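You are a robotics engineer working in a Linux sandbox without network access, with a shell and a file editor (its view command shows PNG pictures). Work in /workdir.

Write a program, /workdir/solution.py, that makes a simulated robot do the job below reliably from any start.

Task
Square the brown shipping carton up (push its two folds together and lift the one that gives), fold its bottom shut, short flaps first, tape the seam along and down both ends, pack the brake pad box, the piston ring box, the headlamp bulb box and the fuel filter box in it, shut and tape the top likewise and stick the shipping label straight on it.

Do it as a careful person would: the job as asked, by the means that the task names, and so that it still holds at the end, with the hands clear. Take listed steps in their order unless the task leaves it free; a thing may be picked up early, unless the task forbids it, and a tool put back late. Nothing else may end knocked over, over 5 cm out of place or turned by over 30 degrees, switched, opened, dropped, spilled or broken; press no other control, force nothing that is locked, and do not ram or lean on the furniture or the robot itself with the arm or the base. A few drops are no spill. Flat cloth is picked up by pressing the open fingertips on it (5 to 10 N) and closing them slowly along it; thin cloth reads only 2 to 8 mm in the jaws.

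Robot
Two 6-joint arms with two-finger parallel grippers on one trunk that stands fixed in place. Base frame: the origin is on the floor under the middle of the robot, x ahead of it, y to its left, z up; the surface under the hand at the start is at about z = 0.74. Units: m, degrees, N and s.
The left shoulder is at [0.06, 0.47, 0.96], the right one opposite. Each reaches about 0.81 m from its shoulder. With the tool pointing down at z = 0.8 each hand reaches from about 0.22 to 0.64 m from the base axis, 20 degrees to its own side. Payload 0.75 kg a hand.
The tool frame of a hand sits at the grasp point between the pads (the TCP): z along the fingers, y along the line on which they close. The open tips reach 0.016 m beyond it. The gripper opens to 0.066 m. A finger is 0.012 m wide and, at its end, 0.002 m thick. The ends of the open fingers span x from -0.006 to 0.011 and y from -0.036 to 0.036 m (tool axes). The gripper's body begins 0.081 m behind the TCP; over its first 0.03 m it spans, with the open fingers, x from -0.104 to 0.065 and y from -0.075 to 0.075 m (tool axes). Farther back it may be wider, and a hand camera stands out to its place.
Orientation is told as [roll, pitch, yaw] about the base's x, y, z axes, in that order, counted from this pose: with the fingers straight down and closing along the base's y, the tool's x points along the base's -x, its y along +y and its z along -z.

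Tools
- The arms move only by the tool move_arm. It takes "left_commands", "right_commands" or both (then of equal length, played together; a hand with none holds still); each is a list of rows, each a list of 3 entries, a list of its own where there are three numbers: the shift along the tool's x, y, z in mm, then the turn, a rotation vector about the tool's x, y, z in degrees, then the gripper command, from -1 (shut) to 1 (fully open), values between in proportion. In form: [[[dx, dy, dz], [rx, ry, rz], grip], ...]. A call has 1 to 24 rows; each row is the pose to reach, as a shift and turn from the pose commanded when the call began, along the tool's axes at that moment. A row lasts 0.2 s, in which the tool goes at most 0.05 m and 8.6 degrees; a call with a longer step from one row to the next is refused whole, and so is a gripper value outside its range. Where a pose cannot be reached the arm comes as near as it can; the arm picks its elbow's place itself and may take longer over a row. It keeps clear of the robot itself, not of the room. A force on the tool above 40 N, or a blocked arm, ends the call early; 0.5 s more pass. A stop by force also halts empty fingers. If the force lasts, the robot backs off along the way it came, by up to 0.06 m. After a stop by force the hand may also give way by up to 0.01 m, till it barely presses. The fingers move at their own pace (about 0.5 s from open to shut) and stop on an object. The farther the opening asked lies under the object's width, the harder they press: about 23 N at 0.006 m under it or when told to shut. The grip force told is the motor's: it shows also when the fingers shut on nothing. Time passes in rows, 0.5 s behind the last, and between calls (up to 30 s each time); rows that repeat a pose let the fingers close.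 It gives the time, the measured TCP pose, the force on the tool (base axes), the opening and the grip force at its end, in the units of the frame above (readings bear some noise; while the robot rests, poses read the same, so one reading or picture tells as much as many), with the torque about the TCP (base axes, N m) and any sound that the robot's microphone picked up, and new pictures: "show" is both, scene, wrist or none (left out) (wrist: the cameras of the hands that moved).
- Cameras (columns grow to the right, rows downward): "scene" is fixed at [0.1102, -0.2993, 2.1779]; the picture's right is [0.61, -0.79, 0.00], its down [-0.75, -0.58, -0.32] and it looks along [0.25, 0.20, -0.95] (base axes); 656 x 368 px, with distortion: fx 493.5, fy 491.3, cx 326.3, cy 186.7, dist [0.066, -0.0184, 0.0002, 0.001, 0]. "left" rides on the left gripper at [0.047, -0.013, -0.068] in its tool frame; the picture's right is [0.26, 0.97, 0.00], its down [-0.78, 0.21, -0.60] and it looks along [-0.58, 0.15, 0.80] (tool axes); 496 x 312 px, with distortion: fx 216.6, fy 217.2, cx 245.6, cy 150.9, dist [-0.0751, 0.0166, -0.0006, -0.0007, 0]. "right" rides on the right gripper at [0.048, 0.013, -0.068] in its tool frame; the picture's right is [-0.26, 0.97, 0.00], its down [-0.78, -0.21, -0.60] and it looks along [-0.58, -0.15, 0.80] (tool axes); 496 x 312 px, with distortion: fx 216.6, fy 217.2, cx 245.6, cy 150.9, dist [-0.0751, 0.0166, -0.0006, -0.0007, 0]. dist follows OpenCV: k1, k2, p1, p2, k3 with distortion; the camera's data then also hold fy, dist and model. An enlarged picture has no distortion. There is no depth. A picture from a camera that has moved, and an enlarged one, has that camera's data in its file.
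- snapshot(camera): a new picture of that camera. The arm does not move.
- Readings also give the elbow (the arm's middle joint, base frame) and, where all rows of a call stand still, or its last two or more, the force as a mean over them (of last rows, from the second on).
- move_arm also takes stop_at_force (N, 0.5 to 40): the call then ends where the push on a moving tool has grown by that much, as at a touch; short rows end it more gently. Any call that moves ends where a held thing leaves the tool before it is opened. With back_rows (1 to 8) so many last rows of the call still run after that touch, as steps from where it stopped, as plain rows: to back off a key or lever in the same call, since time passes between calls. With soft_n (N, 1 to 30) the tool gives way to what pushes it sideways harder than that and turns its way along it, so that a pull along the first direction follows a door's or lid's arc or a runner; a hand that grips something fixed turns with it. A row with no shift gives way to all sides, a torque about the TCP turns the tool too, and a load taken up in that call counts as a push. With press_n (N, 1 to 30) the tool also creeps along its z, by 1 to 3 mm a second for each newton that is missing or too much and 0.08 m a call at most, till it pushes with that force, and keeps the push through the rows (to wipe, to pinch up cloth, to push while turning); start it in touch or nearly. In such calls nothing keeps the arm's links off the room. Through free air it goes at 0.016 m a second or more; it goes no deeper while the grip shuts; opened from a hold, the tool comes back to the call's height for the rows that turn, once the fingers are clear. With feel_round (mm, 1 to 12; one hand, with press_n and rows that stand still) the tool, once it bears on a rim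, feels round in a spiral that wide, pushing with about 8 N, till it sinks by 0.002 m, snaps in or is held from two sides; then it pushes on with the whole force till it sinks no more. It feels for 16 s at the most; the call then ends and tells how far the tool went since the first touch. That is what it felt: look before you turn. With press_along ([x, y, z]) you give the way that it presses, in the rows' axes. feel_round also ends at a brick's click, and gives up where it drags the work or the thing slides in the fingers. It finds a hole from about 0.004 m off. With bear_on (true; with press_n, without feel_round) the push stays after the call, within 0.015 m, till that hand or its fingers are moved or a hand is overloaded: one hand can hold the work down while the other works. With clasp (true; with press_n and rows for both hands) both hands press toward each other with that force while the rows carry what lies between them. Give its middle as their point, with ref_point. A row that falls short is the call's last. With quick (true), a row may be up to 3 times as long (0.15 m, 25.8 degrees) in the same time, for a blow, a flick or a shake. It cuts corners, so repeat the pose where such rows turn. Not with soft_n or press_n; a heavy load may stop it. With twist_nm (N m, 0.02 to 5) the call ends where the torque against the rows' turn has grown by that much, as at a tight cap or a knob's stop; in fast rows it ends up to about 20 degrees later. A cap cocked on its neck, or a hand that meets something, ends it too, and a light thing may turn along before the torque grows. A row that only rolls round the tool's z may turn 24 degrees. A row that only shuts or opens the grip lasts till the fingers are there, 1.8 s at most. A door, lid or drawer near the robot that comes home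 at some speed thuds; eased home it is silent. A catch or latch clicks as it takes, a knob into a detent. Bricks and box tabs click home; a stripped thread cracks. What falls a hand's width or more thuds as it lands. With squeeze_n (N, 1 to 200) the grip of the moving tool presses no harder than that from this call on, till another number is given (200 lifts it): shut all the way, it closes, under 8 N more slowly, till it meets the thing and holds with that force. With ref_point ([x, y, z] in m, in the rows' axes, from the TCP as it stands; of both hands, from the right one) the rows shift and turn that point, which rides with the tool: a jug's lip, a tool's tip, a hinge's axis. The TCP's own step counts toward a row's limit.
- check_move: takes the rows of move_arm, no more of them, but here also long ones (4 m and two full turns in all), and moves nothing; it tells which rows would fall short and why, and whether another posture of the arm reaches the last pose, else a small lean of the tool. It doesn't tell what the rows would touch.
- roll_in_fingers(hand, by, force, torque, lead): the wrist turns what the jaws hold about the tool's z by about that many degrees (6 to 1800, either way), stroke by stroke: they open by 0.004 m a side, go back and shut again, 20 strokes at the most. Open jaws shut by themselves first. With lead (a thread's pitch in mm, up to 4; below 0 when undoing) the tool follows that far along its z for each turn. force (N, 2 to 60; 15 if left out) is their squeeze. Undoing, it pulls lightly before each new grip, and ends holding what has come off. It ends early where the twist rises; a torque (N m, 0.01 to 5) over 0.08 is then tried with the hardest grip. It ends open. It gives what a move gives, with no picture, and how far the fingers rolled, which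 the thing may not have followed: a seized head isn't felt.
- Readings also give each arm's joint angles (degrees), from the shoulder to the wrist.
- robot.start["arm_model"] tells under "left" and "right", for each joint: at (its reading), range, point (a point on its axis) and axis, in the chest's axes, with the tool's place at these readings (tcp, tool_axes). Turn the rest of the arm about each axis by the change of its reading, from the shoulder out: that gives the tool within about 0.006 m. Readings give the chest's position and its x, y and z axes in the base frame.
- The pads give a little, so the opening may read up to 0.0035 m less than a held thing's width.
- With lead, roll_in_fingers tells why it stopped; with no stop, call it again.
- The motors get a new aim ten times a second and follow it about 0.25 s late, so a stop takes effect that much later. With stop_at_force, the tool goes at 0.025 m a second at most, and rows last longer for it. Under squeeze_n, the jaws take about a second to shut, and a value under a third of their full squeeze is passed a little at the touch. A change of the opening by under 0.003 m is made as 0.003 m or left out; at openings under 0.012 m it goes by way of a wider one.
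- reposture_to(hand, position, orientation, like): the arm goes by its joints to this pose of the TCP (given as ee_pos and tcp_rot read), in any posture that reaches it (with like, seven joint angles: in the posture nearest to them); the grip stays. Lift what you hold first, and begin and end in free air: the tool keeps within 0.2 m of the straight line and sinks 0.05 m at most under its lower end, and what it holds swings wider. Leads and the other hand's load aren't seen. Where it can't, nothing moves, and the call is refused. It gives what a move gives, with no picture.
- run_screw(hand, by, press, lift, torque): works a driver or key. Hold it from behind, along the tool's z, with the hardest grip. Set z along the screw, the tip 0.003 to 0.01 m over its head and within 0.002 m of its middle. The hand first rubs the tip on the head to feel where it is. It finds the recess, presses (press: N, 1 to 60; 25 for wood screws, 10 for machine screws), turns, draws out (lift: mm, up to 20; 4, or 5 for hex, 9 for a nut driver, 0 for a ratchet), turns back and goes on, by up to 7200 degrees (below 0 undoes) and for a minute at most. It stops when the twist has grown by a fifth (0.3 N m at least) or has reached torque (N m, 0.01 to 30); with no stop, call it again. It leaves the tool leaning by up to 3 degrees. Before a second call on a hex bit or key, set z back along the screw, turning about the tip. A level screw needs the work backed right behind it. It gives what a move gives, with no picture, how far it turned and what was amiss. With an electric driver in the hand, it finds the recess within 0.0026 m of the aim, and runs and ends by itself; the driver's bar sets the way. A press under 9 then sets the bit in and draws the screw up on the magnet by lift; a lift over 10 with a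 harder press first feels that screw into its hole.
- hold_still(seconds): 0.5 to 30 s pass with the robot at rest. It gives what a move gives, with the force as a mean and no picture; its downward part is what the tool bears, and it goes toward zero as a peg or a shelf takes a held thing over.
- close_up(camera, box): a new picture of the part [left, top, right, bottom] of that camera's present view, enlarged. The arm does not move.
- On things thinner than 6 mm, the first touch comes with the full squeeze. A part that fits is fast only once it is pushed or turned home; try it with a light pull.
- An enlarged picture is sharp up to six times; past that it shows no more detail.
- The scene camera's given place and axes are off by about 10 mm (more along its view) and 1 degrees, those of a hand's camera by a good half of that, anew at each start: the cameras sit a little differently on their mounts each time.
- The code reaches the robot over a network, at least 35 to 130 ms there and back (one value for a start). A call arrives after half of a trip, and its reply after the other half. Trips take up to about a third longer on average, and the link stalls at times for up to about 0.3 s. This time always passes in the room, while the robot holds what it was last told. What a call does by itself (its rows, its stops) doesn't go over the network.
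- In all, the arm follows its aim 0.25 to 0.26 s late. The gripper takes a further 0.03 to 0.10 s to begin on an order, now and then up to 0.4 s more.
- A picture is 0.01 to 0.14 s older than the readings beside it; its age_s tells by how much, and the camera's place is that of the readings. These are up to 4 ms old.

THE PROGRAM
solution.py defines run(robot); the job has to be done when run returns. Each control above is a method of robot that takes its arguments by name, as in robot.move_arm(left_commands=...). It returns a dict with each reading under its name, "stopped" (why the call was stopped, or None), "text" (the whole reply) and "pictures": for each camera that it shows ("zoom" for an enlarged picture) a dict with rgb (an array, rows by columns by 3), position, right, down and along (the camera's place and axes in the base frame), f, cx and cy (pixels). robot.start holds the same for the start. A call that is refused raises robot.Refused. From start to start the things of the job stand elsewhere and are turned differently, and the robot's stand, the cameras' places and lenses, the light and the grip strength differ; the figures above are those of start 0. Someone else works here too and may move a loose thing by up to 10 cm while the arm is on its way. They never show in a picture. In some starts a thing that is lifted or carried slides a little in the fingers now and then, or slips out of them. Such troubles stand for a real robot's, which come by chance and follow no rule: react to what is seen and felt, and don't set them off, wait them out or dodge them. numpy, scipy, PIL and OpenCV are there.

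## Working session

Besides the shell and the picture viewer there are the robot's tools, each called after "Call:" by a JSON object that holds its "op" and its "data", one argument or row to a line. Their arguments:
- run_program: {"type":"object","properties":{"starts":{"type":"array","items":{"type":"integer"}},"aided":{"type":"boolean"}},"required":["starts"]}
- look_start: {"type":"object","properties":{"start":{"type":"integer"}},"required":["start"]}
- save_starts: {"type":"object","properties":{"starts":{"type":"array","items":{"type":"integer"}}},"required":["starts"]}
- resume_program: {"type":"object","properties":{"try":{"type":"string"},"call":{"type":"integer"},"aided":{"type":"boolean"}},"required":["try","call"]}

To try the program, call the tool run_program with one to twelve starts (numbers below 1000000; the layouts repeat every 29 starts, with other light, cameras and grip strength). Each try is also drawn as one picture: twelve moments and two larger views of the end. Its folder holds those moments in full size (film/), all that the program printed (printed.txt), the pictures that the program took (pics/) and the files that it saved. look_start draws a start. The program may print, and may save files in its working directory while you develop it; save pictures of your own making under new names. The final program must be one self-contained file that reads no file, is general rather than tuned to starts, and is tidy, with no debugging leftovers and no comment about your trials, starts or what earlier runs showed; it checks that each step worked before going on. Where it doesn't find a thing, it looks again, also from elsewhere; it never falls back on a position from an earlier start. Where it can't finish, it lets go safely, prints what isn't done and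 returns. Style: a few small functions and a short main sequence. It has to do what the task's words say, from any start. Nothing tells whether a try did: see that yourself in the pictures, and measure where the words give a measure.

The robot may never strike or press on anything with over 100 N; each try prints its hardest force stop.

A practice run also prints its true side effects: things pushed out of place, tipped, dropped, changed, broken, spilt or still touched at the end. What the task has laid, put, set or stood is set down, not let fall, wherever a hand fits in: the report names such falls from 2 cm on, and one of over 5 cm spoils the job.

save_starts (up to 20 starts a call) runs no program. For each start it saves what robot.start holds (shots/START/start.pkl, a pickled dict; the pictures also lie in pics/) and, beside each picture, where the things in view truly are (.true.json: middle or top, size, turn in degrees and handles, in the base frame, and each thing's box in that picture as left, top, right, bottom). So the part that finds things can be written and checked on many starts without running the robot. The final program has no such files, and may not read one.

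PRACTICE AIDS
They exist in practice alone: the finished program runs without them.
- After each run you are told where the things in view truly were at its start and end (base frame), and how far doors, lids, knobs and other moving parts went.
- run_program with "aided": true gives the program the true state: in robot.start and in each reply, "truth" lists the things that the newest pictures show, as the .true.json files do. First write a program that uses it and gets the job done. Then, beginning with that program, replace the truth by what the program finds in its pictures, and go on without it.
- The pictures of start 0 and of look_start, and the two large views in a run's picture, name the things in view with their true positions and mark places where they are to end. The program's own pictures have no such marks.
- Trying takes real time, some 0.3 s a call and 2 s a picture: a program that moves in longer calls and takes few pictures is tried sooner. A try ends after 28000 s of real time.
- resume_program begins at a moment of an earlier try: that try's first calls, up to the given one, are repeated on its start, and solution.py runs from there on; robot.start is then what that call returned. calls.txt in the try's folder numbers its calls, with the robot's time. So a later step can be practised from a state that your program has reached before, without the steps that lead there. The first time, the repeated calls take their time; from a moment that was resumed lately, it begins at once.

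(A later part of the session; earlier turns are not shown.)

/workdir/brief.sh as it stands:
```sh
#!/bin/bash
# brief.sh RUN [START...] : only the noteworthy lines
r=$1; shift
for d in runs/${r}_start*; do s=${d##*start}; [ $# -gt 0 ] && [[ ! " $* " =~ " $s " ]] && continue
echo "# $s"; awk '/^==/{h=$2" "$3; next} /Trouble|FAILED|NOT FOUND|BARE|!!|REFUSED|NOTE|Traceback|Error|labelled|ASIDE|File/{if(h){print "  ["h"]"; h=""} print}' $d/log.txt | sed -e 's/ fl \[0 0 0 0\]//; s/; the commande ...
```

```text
truly, at the start (base frame, m): brake pad box middle [0.453, -0.348, 0.764], turned -9.0 degrees; brown shipping carton inside top [0.433, 0.005, 0.828], turned -97.0 degrees; piston ring box middle [0.445, -0.448, 0.76], turned -2.0 degrees; headlamp bulb box middle [0.603, -0.36, 0.769], turned -4.0 degrees; fuel filter box middle [0.595, -0.46, 0.768], turned -7.0 degrees; shipping label middle [0.594, 0.409, 0.824], turned -88.0 degrees; brown shipping carton left bottom flap middle [0.392, 0.045, 0.749], turned to 0.0 degrees (shut 90.0, open 0.0); brown shipping carton front bottom flap middle [0.384, 0.011, 0.742], turned to 0.0 degrees (shut 90.0, open 0.0); spares board middle [0.534, -0.405, 0.75], turned -95.0 degrees; brown shipping carton right wall middle [0.452, -0.204, 0.745], turned to 2.0 degrees (shut 90.0, open 0.0); brown shipping carton left wall middle [0.481, 0.034, 0.749], turned to 2.0 degrees (shut 90.0, open 0.0); brown shipping carton back wall middle [0.457, -0.169, 0.752], turned to 178.0 degrees (shut 90.0, open 0.0); brown shipping carton back bottom flap middle [0.363, -0.158, 0.752], turned to 0.0 degrees (shut 90.0, open 0.0); brown shipping carton back top flap middle [0.55, -0.18, 0.752], turned to 0.0 degrees (shut 90.0, open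 0.0); brown shipping carton left top flap middle [0.57, 0.024, 0.749], turned to 0.0 degrees (shut 90.0, open 0.0); brown shipping carton front top flap middle [0.57, -0.012, 0.742], turned to 0.0 degrees (shut 90.0, open 0.0)
truly, at the end (base frame, m): brown shipping carton middle [0.53, -0.038, 0.792], turned -138.0 degrees; shipping label middle [0.451, 0.052, 0.849], turned 135.0 degrees; brown shipping carton front top flap middle [0.501, -0.006, 0.843], turned to 90.2 degrees (shut 90.0, open 0.0); brown shipping carton left top flap middle [0.528, 0.076, 0.839], turned to 90.5 degrees (shut 90.0, open 0.0); brown shipping carton right top flap middle [0.41, -0.028, 0.839], turned to 90.2 degrees (shut 90.0, open 0.0); brown shipping carton back top flap middle [0.437, 0.054, 0.846], turned to 86.2 degrees (shut 90.0, open 0.0); brown shipping carton left wall middle [0.559, 0.106, 0.792], turned to 87.8 degrees (shut 90.0, open 0.0); brown shipping carton right wall middle [0.379, -0.058, 0.792], turned to 87.8 degrees (shut 90.0, open 0.0); brown shipping carton back wall middle [0.408, 0.086, 0.792], turned to 92.2 degrees (shut 90.0, open 0.0); red tape gun middle [0.55, 0.26, 0.778], turned 1.0 degrees; brown shipping carton back bottom flap middle [0.437, 0.054, 0.742], turned to 90.0 degrees (shut 90.0, open 0.0); carton leaflet middle [0.863, -0.101, 0.873], turned -93.0 degrees; tape board middle [0.538, 0.326, 0.75], turned -88.0 degrees; label feeder middle [0.621, 0.411, 0.786], turned -88.0 degrees; spares board middle [0.534, -0.405, 0.75], turned -95.0 degrees
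truly, parts that move: brown shipping carton left bottom flap turns from 90 (shut) to 0 (open) degrees: 0 at the start, 0 to 151.5 on the way, 89.7 at the end; brown shipping carton front bottom flap turns from 90 (shut) to 0 (open) degrees: 0 at the start, -42.8 to 90.3 on the way, 90 at the end; brown shipping carton right wall turns from 90 (shut) to 0 (open) degrees: 2 at the start, 2 to 99.6 on the way, 87.8 at the end; brown shipping carton left wall turns from 90 (shut) to 0 (open) degrees: 2 at the start, 2 to 135 on the way, 87.8 at the end; brown shipping carton back wall turns from 90 (shut) to 0 (open) degrees: 178 at the start, 45 to 178 on the way, 92.2 at the end; brown shipping carton back bottom flap turns from 90 (shut) to 0 (open) degrees: 0 at the start, -41.2 to 90.3 on the way, 90 at the end; brown shipping carton back top flap turns from 90 (shut) to 0 (open) degrees: 0 at the start, -42.3 to 90.3 on the way, 86.2 at the end; brown shipping carton left top flap turns from 90 (shut) to 0 (open) degrees: 0 at the start, -0.5 to 152.4 on the way, 90.5 at the end

start 316: the program ran to its end; ended at 149 s after 69 calls; force stops 0; side effects: none; picture: runs/180_start316/film.png
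truly, at the start (base frame, m): brake pad box middle [0.357, -0.495, 0.764], turned 25.0 degrees; brown shipping carton inside top [0.388, -0.053, 0.828], turned -71.0 degrees; piston ring box middle [0.406, -0.582, 0.76], turned 32.0 degrees; headlamp bulb box middle [0.488, -0.422, 0.769], turned 30.0 degrees; fuel filter box middle [0.537, -0.509, 0.768], turned 27.0 degrees; shipping label middle [0.492, 0.415, 0.824], turned -85.0 degrees; brown shipping carton left bottom flap middle [0.334, -0.034, 0.749], turned to 0.0 degrees (shut 90.0, open 0.0); brown shipping carton left wall middle [0.419, -0.005, 0.749], turned to 2.0 degrees (shut 90.0, open 0.0); brown shipping carton front bottom flap middle [0.342, -0.068, 0.742], turned to 0.0 degrees (shut 90.0, open 0.0); brown shipping carton left top flap middle [0.504, 0.024, 0.749], turned to 0.0 degrees (shut 90.0, open 0.0); brown shipping carton front top flap middle [0.519, -0.008, 0.742], turned to 0.0 degrees (shut 90.0, open 0.0); brown shipping carton back bottom flap middle [0.396, -0.229, 0.752], turned to 0.0 degrees (shut 90.0, open 0.0); brown shipping carton back wall middle [0.485, -0.199, 0.752], turned to 178.0 degrees (shut 90.0, open 0.0); brown shipping carton back top flap middle [0.574, -0.169, 0.752], turned to 0.0 degrees (shut 90.0, open 0.0); red tape gun middle [0.444, 0.263, 0.778], turned 5.0 degrees; spares board middle [0.456, -0.497, 0.75], turned -61.0 degrees
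truly, at the end (base frame, m): brown shipping carton middle [0.43, -0.038, 0.742], turned -71.0 degrees; brake pad box middle [0.357, -0.495, 0.764], turned 25.0 degrees; brown shipping carton inside top [0.388, -0.053, 0.828], turned -71.0 degrees; piston ring box middle [0.406, -0.582, 0.76], turned 32.0 degrees; headlamp bulb box middle [0.488, -0.422, 0.769], turned 30.0 degrees; fuel filter box middle [0.537, -0.509, 0.768], turned 27.0 degrees; shipping label middle [0.492, 0.415, 0.824], turned -85.0 degrees; brown shipping carton left bottom flap middle [0.334, -0.034, 0.749], turned to 0.0 degrees (shut 90.0, open 0.0); brown shipping carton left wall middle [0.419, -0.005, 0.749], turned to 2.0 degrees (shut 90.0, open 0.0); brown shipping carton front bottom flap middle [0.342, -0.068, 0.742], turned to 0.0 degrees (shut 90.0, open 0.0); brown shipping carton left top flap middle [0.504, 0.024, 0.749], turned to 0.0 degrees (shut 90.0, open 0.0); brown shipping carton front top flap middle [0.519, -0.008, 0.742], turned to 0.0 degrees (shut 90.0, open 0.0); brown shipping carton back bottom flap middle [0.396, -0.229, 0.752], turned to 0.0 degrees (shut 90.0, open 0.0); brown shipping carton back wall middle [0.485, -0.199, 0.752], turned to 178.0 degrees (shut 90.0, open 0.0); red tape gun middle [0.444, 0.263, 0.778], turned 5.0 degrees; brown shipping carton back top flap middle [0.574, -0.169, 0.752], turned to 0.0 degrees (shut 90.0, open 0.0)
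truly, parts that move: brown shipping carton left bottom flap turns from 90 (shut) to 0 (open) degrees: 0 at the start, 0 to 0 on the way, 0 at the end; brown shipping carton left wall turns from 90 (shut) to 0 (open) degrees: 2 at the start, 2 to 2 on the way, 2 at the end; brown shipping carton front bottom flap turns from 90 (shut) to 0 (open) degrees: 0 at the start, 0 to 0 on the way, 0 at the end; brown shipping carton left top flap turns from 90 (shut) to 0 (open) degrees: 0 at the start, 0 to 0 on the way, 0 at the end; brown shipping carton front top flap turns from 90 (shut) to 0 (open) degrees: 0 at the start, 0 to 0 on the way, 0 at the end; brown shipping carton back bottom flap turns from 90 (shut) to 0 (open) degrees: 0 at the start, 0 to 0 on the way, 0 at the end; brown shipping carton back wall turns from 90 (shut) to 0 (open) degrees: 178 at the start, 178 to 178 on the way, 178 at the end; brown shipping carton back top flap turns from 90 (shut) to 0 (open) degrees: 0 at the start, 0 to 0 on the way, 0 at the end

start 317: the program ran to its end; ended at 1665 s after 1029 calls; force stops 0; side effects: none; picture: runs/180_start317/film.png
truly, at the start (base frame, m): brake pad box middle [0.511, -0.203, 0.764], turned -38.0 degrees; brown shipping carton inside top [0.438, 0.194, 0.828], turned -90.0 degrees; piston ring box middle [0.455, -0.285, 0.76], turned -31.0 degrees; headlamp bulb box middle [0.635, -0.288, 0.769], turned -34.0 degrees; fuel filter box middle [0.578, -0.37, 0.768], turned -36.0 degrees; shipping label middle [0.605, 0.572, 0.824], turned -90.0 degrees; brown shipping carton left bottom flap middle [0.392, 0.23, 0.749], turned to 0.0 degrees (shut 90.0, open 0.0); brown shipping carton front bottom flap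 middle [0.388, 0.195, 0.742], turned to 0.0 degrees (shut 90.0, open 0.0); brown shipping carton left wall middle [0.482, 0.229, 0.749], turned to 2.0 degrees (shut 90.0, open 0.0); brown shipping carton back bottom flap middle [0.387, 0.025, 0.752], turned to 0.0 degrees (shut 90.0, open 0.0); brown shipping carton back wall middle [0.481, 0.024, 0.752], turned to 178.0 degrees (shut 90.0, open 0.0); brown shipping carton left top flap middle [0.572, 0.229, 0.749], turned to 0.0 degrees (shut 90.0, open 0.0); brown shipping carton front top flap middle [0.576, 0.193, 0.742], turned to 0.0 degrees (shut 90.0, open 0.0); brown shipping carton back top flap middle [0.575, 0.024, 0.752], turned to 0.0 degrees (shut 90.0, open 0.0); spares board middle [0.553, -0.292, 0.75], turned -124.0 degrees; red tape gun middle [0.544, 0.425, 0.778], turned 0.0 degrees
truly, at the end (base frame, m): brown shipping carton middle [0.506, -0.004, 0.792], turned -129.0 degrees; shipping label middle [0.411, 0.075, 0.846], turned 140.0 degrees; brown shipping carton front top flap middle [0.473, 0.024, 0.843], turned to 90.2 degrees (shut 90.0, open 0.0); brown shipping carton left top flap middle [0.488, 0.109, 0.839], turned to 90.4 degrees (shut 90.0, open 0.0); brown shipping carton right top flap middle [0.386, -0.011, 0.839], turned to 90.7 degrees (shut 90.0, open 0.0); brown shipping carton back top flap middle [0.402, 0.074, 0.843], turned to 90.2 degrees (shut 90.0, open 0.0); brown shipping carton left wall middle [0.514, 0.143, 0.792], turned to 87.9 degrees (shut 90.0, open 0.0); brown shipping carton right wall middle [0.36, -0.045, 0.792], turned to 87.9 degrees (shut 90.0, open 0.0); brown shipping carton back wall middle [0.368, 0.102, 0.792], turned to 92.1 degrees (shut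 90.0, open 0.0); spares board middle [0.553, -0.292, 0.75], turned -124.0 degrees; carton leaflet middle [0.838, 0.16, 0.873], turned -89.0 degrees; red tape gun middle [0.552, 0.426, 0.778], turned 3.0 degrees
truly, parts that move: brown shipping carton left bottom flap turns from 90 (shut) to 0 (open) degrees: 0 at the start, 0 to 152.2 on the way, 89.8 at the end; brown shipping carton front bottom flap turns from 90 (shut) to 0 (open) degrees: 0 at the start, -47.1 to 90.3 on the way, 90 at the end; brown shipping carton left wall turns from 90 (shut) to 0 (open) degrees: 2 at the start, 2 to 135 on the way, 87.9 at the end; brown shipping carton back bottom flap turns from 90 (shut) to 0 (open) degrees: 0 at the start, -44.2 to 90.3 on the way, 90 at the end; brown shipping carton back wall turns from 90 (shut) to 0 (open) degrees: 178 at the start, 45 to 178 on the way, 92.1 at the end; brown shipping carton left top flap turns from 90 (shut) to 0 (open) degrees: 0 at the start, 0 to 151.5 on the way, 90.4 at the end; brown shipping carton front top flap turns from 90 (shut) to 0 (open) degrees: 0 at the start, -43.8 to 90.3 on the way, 90.2 at the end; brown shipping carton back top flap turns from 90 (shut) to 0 (open) degrees: 0 at the start, -45 to 90.3 on the way, 90.2 at the end

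start 318: the program ran to its end; ended at 1710 s after 1104 calls; force stops 0; side effects: none; picture: runs/180_start318/film.png
truly, at the start (base frame, m): brake pad box middle [0.443, -0.271, 0.764], turned 13.0 degrees; brown shipping carton inside top [0.452, 0.164, 0.828], turned -98.0 degrees; piston ring box middle [0.472, -0.366, 0.76], turned 20.0 degrees; headlamp bulb box middle [0.587, -0.227, 0.769], turned 18.0 degrees; fuel filter box middle [0.616, -0.323, 0.768], turned 15.0 degrees; shipping label middle [0.605, 0.557, 0.824], turned -95.0 degrees; brown shipping carton front bottom flap middle [0.403, 0.171, 0.742], turned to 0.0 degrees (shut 90.0, open 0.0); brown shipping carton left bottom flap middle [0.412, 0.205, 0.749], turned to 0.0 degrees (shut 90.0, open 0.0); brown shipping carton back bottom flap middle [0.378, 0.003, 0.752], turned to 0.0 degrees (shut 90.0, open 0.0); brown shipping carton left wall middle [0.501, 0.192, 0.749], turned to 2.0 degrees (shut 90.0, open 0.0); brown shipping carton back wall middle [0.471, -0.011, 0.752], turned to 178.0 degrees (shut 90.0, open 0.0); brown shipping carton left top flap middle [0.59, 0.179, 0.749], turned to 0.0 degrees (shut 90.0, open 0.0); brown shipping carton front top flap middle [0.589, 0.143, 0.742], turned to 0.0 degrees (shut 90.0, open 0.0); brown shipping carton back top flap middle [0.564, -0.025, 0.752], turned to 0.0 degrees (shut 90.0, open 0.0); red tape gun middle [0.532, 0.416, 0.778], turned -5.0 degrees
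truly, at the end (base frame, m): brown shipping carton middle [0.473, -0.021, 0.792], turned -133.0 degrees; shipping label middle [0.383, 0.065, 0.845], turned 137.0 degrees; brown shipping carton front top flap middle [0.441, 0.009, 0.843], turned to 90.2 degrees (shut 90.0, open 0.0); brown shipping carton left top flap middle [0.463, 0.092, 0.838], turned to 91.2 degrees (shut 90.0, open 0.0); brown shipping carton right top flap middle [0.352, -0.02, 0.839], turned to 90.6 degrees (shut 90.0, open 0.0); brown shipping carton back top flap middle [0.374, 0.064, 0.843], turned to 90.2 degrees (shut 90.0, open 0.0); brown shipping carton left wall middle [0.491, 0.125, 0.792], turned to 87.8 degrees (shut 90.0, open 0.0); brown shipping carton right wall middle [0.324, -0.052, 0.792], turned to 87.8 degrees (shut 90.0, open 0.0); brown shipping carton back wall middle [0.342, 0.094, 0.792], turned to 92.2 degrees (shut 90.0, open 0.0); spares board middle [0.539, -0.294, 0.75], turned -73.0 degrees; carton leaflet middle [0.871, 0.097, 0.873], turned -92.0 degrees
truly, parts that move: brown shipping carton front bottom flap turns from 90 (shut) to 0 (open) degrees: 0 at the start, -45.6 to 90.3 on the way, 90 at the end; brown shipping carton left bottom flap turns from 90 (shut) to 0 (open) degrees: 0 at the start, 0 to 152.7 on the way, 89.8 at the end; brown shipping carton back bottom flap turns from 90 (shut) to 0 (open) degrees: 0 at the start, -43.5 to 90.3 on the way, 90 at the end; brown shipping carton left wall turns from 90 (shut) to 0 (open) degrees: 2 at the start, 2 to 135 on the way, 87.8 at the end; brown shipping carton back wall turns from 90 (shut) to 0 (open) degrees: 178 at the start, 45 to 178 on the way, 92.2 at the end; brown shipping carton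 left top flap turns from 90 (shut) to 0 (open) degrees: 0 at the start, 0 to 152.6 on the way, 91.2 at the end; brown shipping carton front top flap turns from 90 (shut) to 0 (open) degrees: 0 at the start, -44.8 to 90.3 on the way, 90.2 at the end; brown shipping carton back top flap turns from 90 (shut) to 0 (open) degrees: 0 at the start, -45.2 to 90.4 on the way, 90.2 at the end
```

```bash
cd /workdir; tail -40 runs/180_start316/log.txt; echo ------; cat runs/180_start316/printed.txt | tail; echo -----; ./brief.sh 180 315 | cut -c1-200 | head -80
```

```text
== 0 survey 0 t=0
  4 (0.435,-0.114) az 109 sh 2 lying fl [0 0 0 0] m 28 
   NOTE 21 stopped in row 17 (left hand): the arm was blocked; the commanded pose is now the measured one
Trouble in trying to calibrate the arms: stopped in row 17 (left hand): the arm was blocked; the commanded pose is now the measured one
   NOTE 22 left hand out of reach, approached as far as the arm can: row 2 (row 2: joint 2, 3 at its end (1 is at the shoulder); short by 0.007 m and 2.0 degrees)
   NOTE 24 left hand out of reach, approached as far as the arm can: row 1 (row 1: joint 2, 3 at its end (1 is at the shoulder); short by 0.037 m and 6.0 degrees)
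   NOTE 44 stopped in row 18 (left hand): the arm was blocked; the commanded pose is now the measured one
Trouble in trying to calibrate the arms: stopped in row 18 (left hand): the arm was blocked; the commanded pose is now the measured one
   NOTE 45 left hand out of reach, approached as far as the arm can: row 2 (row 2: joint 2, 3 at its end (1 is at the shoulder); short by 0.005 m and 2.0 degrees)
   NOTE 47 left hand out of reach, approached as far as the arm can: row 1 (row 1: joint 2, 3 at its end (1 is at the shoulder); short by 0.036 m and 6.0 degrees)
   NOTE 67 stopped in row 17 (left hand): the arm was blocked; the commanded pose is now the measured one
Trouble in trying to calibrate the arms: stopped in row 17 (left hand): the arm was blocked; the commanded pose is now the measured one
   NOTE 68 left hand out of reach, approached as far as the arm can: row 2 (row 2: joint 2, 3 at its end (1 is at the shoulder); short by 0.005 m and 2.0 degrees)
FAILED could not calibrate the arms
== end call 69 t 148.6
------
-----
# 315
 [5 shut_and_tape]
 BARE tape [54 54 55 56 54 51] [31 30 29] [61 61 60 59 58 59] [2 41 1]
 [10 fold_short_flaps]
 NOTE 804 right hand out of reach, approached as far as the arm can: row 2 (row 2: joint 6 at its end (1 is at the shoulder); short by 0.019 m and 0.0
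 NOTE 811 right hand out of reach, approached as far as the arm can: row 1 (row 1: joint 6 at its end (1 is at the shoulder); short by 0.006 m and 1.0
 [11 shut_and_tape]
T: shut and tape the carton: the tape did not take
 BARE tape [1 48 52 50 49 45] [40 35 36] [0 1 1 1 1 1] [4 4 33]
 1022 (0.419,-0.004) az 46 sh 93 based fl [90 90 55 83] m 35 !! TRUE (0.425,-0.002) az 46 sh 92 based
 NOTE 1139 stopped in row 4 (left hand): the force on the tool passed its limit at 40 N (the readings are from after the stop)
 NOTE give lay_tape left 66
 held [5 1 2] ASIDE-3 f5 [6 17 3] ASIDE-3 f5 [5 7 3] f8.5
 BARE tape [50 51 51 50 50 47] [38 34 33] [60 61 61 61 59 58] [2 52 51]
 BARE tape [48 48 49 49 47 44] [27 26 17] [57 59 60 60 60 60] [5 53 51]
T: take the tape gun: the fingers missed it
 BARE tape [47 48 47 45 43 38] [30 20 17] [59 59 60 61 60 60] [5 53 54]
 held [1 0 -8] ASIDE-4 f3
 BARE tape [47 46 44 42 40 36] [27 25 19] [59 61 60 62 59 59] [5 55 55]
T: take the tape gun: the fingers missed it
 [12 put_label_on]
 labelled False LABEL [349 196 31] yaw -40 tilt 0
 NOTE 1611 left hand out of reach, approached as far as the arm can: row 13 (row 13: joint 5 at its end (1 is at the shoulder); short by 0.009 m and 0
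 labelled True LABEL [6 33 56] yaw 3 tilt 4
```

```bash
cd /workdir; wc -l src/*.py; grep -n "^def \|^class " src/job.py
```

```text
   448 src/core.py
   239 src/dev.py
   959 src/job.py
   355 src/see.py
    74 src/things.py
  2075 total
10:def viewpoint(target, rotation, distance):
15:def first_found(what, least, fits):
23:class Job:
99:def work_place(job, distance):
112:def is_easy(arms, hand, frame):
118:def find_flat_carton(job):
124:def feel_carton(job, hand):
136:def calibrate(job):
154:def find_gun(job, hands=SIDE):
160:def find_board(job):
167:def survey(job):
174:def to_gun(job, points):
178:class Squeeze:
230:def drag(job, shift):
240:def best_shift(job):
252:def land(arms, frames, along):
268:def squeeze_open(job, gap, rise):
318:def is_square(job):
329:def open_up(job, gap, rise):
338:def square_up(job):
344:def turn_up(job):
367:def stand_up(job):
372:def together(steps):
376:def lifted(frames, height):
380:def come_down(job, steps, lift=0.07):
390:def pinching_long_flaps(carton, angle):
395:def carry_and_spread(job):
417:def in_place(job):
423:def spread(job):
427:def folding(carton, flap, angle, force):
432:def jaw_width(angle):
436:def at_end(carton, hand, tilt, *spot):
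442:def bend_in(job):
480:def fold_short_flaps(job):
484:def on_top(job, along, across, az=58, tilt=54):
489:def bear_on(arms, frame, force):
496:def spanning_seam(job):
500:def beside_seam(job):
504:def bend_shut(job):
534:def shut_and_hold(job):
547:def steady(job):
554:def gun_at(job, along, up, tilt, across=0.0, side=0.0):
560:def gun_grip(job):
566:def gun_way(job):
573:def grasp(arms, hand, grip, look, height):
585:def check_hold(arms, hand, width):
591:def take_gun(job):
611:def put_gun_back(job):
620:def take_hold(job, frame, way, forces):
635:def roll_off(job, frames, way, forces, least=0):
648:def tape_top(job, end):
658:def tape_wall(job, end):
667:def lay_tape(job):
685:def seal(job, lane):
694:def shows_tape(spots, *views):
699:def bare_strokes(job):
713:def is_sealed(job):
722:def shut_and_tape(job):
728:def clasping(middle, az, roll, tilt, gap=0.0):
734:def lay_down(job):
756:def tip_over(job):
763:def berth(job, name):
769:def placing(job, name):
781:def over_flaps(frame):
785:def pick(job, name, destination, hold):
804:def lower_into(job, frame, short):
812:def part_boxes(job):
824:def put_in(job, name):
838:def inside(job, frame):
842:def look_at_box(job, name, place, az, distance):
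850:def box_sightings(job, name):
863:def packed(job, name):
869:def pack(job):
874:def label_hand(job, hang):
881:def take_label(job):
902:def stick_label(job):
922:def is_labelled(job):
931:def put_label_on(job):
950:def run(robot):
```

```bash
cd /workdir; sed -n 1,175p src/job.py
```

```text
# ---------------------------------------------------------------- the job

# For each look at the flat carton: the hand's heading off the arm's, its tilt and roll, and its distance.
VIEWPOINTS = ((60, 55, -160, 0.2), (0, 20, -60, 0.2), (-60, 40, -60, 0.22), (30, 40, 60, 0.22),
              (-30, 40, 0, 0.26), (60, 55, 160, 0.2), (-30, 55, 120, 0.2))


def viewpoint(target, rotation, distance):
    """The pose in which a hand's camera sees a point clear of the open fingers."""
    return pose(target - rotation @ vec(-0.4 * distance, 0, distance), rotation)


def first_found(what, least, fits):
    """The first of these fits that shows well enough; later ones, and the looks that they need, are not made."""
    for found, merit in fits:
        if merit > least:
            return found
    raise Trouble(f'the {what} was not found')


class Job:
    """The robot and what is known of its things."""

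    def __init__(self, robot):
        self.arms = Arms(robot)
        self.sight = Sight(robot, self.arms)
        self.carton = self.place = self.gun = self.gun_home = self.board = self.lane = None
        self.goods, self.bare = {}, []
        self.arms.obstacles = {'table and boards': (pose(vec(0, 0, TABLE)), vec(2, 2, 0.07)),
                               'stand': (pose(vec(-0.1, 0, TABLE)), vec(0.27, 0.6, 0.1)),
                               'back of the table': (pose(vec(0.9, 0, TABLE)), vec(0.2, 1, 0.25))}

    def clear_view(self, frame, half, hands=SIDE):
        """Swings arms aside until they hide nothing of this box from the scene camera."""
        points = at(frame, half * list(product(*(np.linspace(-1, 1, int(size / 0.03) + 2) for size in half))))
        for hand in hands:
            now = self.arms.joints(hand)
            bends = [raised(now, up)[1:3] for up in (0, 15, 35)] + [(12, 77)]
            choices = [vec(swing, *bend, *now[3:]) for swing in np.arange(now[0], -110, -12) for bend in bends]
            choices = [now] + [joints for joints in choices if self.arms.clearance(hand, joints) > 0.04]
            self.arms.swing(hand, min(choices, key=lambda joints: self.sight.hidden(points, *arm_balls(hand, joints)).sum()))

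    def peer(self, hand, target, rotation, distance):
        self.arms.grip({hand: OPEN}, 1)
        self.arms.travel(hand, viewpoint(target, rotation, distance))
        return self.sight.wrist(hand)

    def views(self, frame, half, hands=SIDE):
        """Views of a box: from the scene camera, and then from several sides with the nearest of the hands that are free."""
        self.clear_view(frame, half, hands)
        middle = frame[:3, 3]
        yield self.sight.scene(middle, 0.12 + 0.9 * half.max())
        for hand in sorted(hands, key=lambda hand: SIDE[hand] * (0.1 - middle[1]))[:1]:
            for az in (-20, 25):
                yield self.peer(hand, middle, lean(azimuth(middle - SHOULDER[hand]) + az, 10), 0.26)

    def expect(self, **changes):
        self.carton = replace(self.carton, **changes)
        self.arms.obstacles['carton'] = self.carton.bounds()

    def look(self, *others, loose=(), hands=SIDE):
        """Measures the carton anew; it stands as expected or in one of these other ways."""
        frame, half = self.carton.bounds()
        self.expect(**vars(first_found('carton', 6, (max((view.carton(guess, loose) for guess in (self.carton, *others)), key=second)
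                                                     for view in self.views(frame, half + 0.01, hands)))))
        return self.carton

    def confirm(self):
        """With the hands about to take hold, checks that nobody has moved the carton."""
        view = self.sight.scene(self.carton.point(0, 0, 0), 0.3)
        carton, merit = view.carton(self.carton)
        if apart(carton.level, self.carton.level)[0] > 0.012 and merit > 5 + view.support(carton_faces(self.carton, view.eye)):
            self.expect(**vars(carton))
            raise Trouble('the carton was moved')

    def attempt(self, action, what, tries=3, hands=SIDE):
        """Repeats an action until it goes without trouble."""
        for _ in range(tries):
            try:
                return action()
            except Trouble as trouble:
                print(f'Trouble in trying to {what}: {trouble}')
                self.arms.withdraw(hands)
        raise Trouble(f'could not {what}')

    def until(self, done, action, what, tries=3):
        """Repeats an action until its check passes."""
        for _ in range(tries):
            if done():
                return
            with suppress(Trouble):
                self.attempt(action, what, 1)
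        if not done():
            raise Trouble(f'could not {what}')


def work_place(job, distance):
    """A place on the table between the boards that both arms reach, side on to the left shoulder."""
    def drawback(carton):
        middle, corners = vec(carton.x, carton.y, SHOULDER[LEFT][2]), [carton.point(along, -0.089, -FACE) for along in (-0.124, 0, 0.124)]
        return (3 * abs(norm(middle - SHOULDER[LEFT]) - distance) + abs(carton.x - 0.38) + 5 * max(norm(middle - SHOULDER[RIGHT]) - 0.635, 0)
                + 8 * max(0.018 - box_distance(corners, *job.board).min(), 0))

    handle = at(job.gun_home, GUN_HANDLE)
    places = [dict(x=x, y=y, az=azimuth(vec(x, y, 0) - SHOULDER[LEFT]) + 99)
              for x in np.arange(max(0.345, handle[0] - 0.022), 0.5, 0.005) for y in handle[1] - np.arange(0.235, 0.4, 0.005)]
    return min(places, key=lambda place: drawback(Carton(**place, based=True)))


def is_easy(arms, hand, frame):
    joints = postures(hand, frame)[0]
    return (0.25 < stretch(hand, frame) < REACH and joint_room(hand, [frame], joints) > 6
            and abs(joints[4]) > 20 and arms.clearance(hand, joints) > 0.035)


def find_flat_carton(job):
    carton = first_found('carton', 9, (view.flat_carton() for view in job.views(pose(vec(0.43, 0, TABLE)), vec(0.2, 0.33, 0.02))))
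    job.carton, job.arms.obstacles['carton'] = carton, carton.bounds()
    return carton


def feel_carton(job, hand):
    """The joint angles with the fingertips set down on the flat carton."""
    spot = job.carton.point(0.12 * SIDE[hand], 0, -0.002)
    frame = pose(spot, lean(azimuth(spot - SHOULDER[hand]), 8))
    job.arms.grip({hand: SHUT}, 1)
    job.arms.travel(hand, shifted(frame, 0.04 * Z), frame)
    job.arms.touch({hand: frame})
    joints = job.arms.joints(hand)
    job.arms.withdraw([hand])
    return joints


def calibrate(job):
    """Looks at the flat carton from many sides with both hands, since the joints lie degrees off their readings."""
    arms, carton, shots = job.arms, find_flat_carton(job), []
    arms.grip({LEFT: OPEN, RIGHT: OPEN}, 1)
    for hand, side in SIDE.items():
        target = carton.point(0.06 * side, 0, 0)
        for az, tilt, roll, distance in VIEWPOINTS:
            frame = viewpoint(target, lean(azimuth(target - SHOULDER[hand]) + side * az, tilt, side * roll), distance)
            if is_easy(arms, hand, frame):
                arms.swing(hand, postures(hand, frame)[0])
                view = job.sight.wrist(hand)
                shots.append((hand, arms.joints(hand), view))
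        if norm(find_flat_carton(job).point(0.2, 0, 0) - carton.point(0.2, 0, 0)) > 0.012:
            raise Trouble('the carton was moved')
    shots.append((SCENE, None, job.sight.scene(carton.point(0, 0, 0), 0.33)))
    job.expect(**vars(job.sight.calibrate(carton, shots, {hand: feel_carton(job, hand) for hand in SIDE})))


def find_gun(job, hands=SIDE):
    guess, reach = (vec(0.62, 0.26, 0), (0.14, 0.17)) if job.gun is None else (place_of(job.gun), (0.12, 0.12))
    views = job.views(pose(vec(*guess[:2], TABLE) + (-0.15, 0.04, 0)), vec(0.08, 0, 0.03) + (*reach, 0), hands)
    job.gun = first_found('tape gun', 9, (view.gun(guess, reach) for view in views))


def find_board(job):
    guess = vec(0.48, -0.38, 0)
    fits = (view.find([sheet(SPARES_BOARD)], BOARD, guess, (0.16, 0.18), range(0, 180, 8))
            for view in job.views(pose(guess + TABLE * Z), vec(0.2, 0.24, 0.02)))
    job.board = first_found('spares board', 9, fits), vec(*SPARES_BOARD / 2, 0.05)


def survey(job):
    job.attempt(lambda: calibrate(job), 'calibrate the arms')
    find_gun(job)
    find_board(job)
    job.gun_home = job.gun


def to_gun(job, points):
    return GUN_HANDLE[1] - at(inv(job.gun), points)[..., 1]
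```

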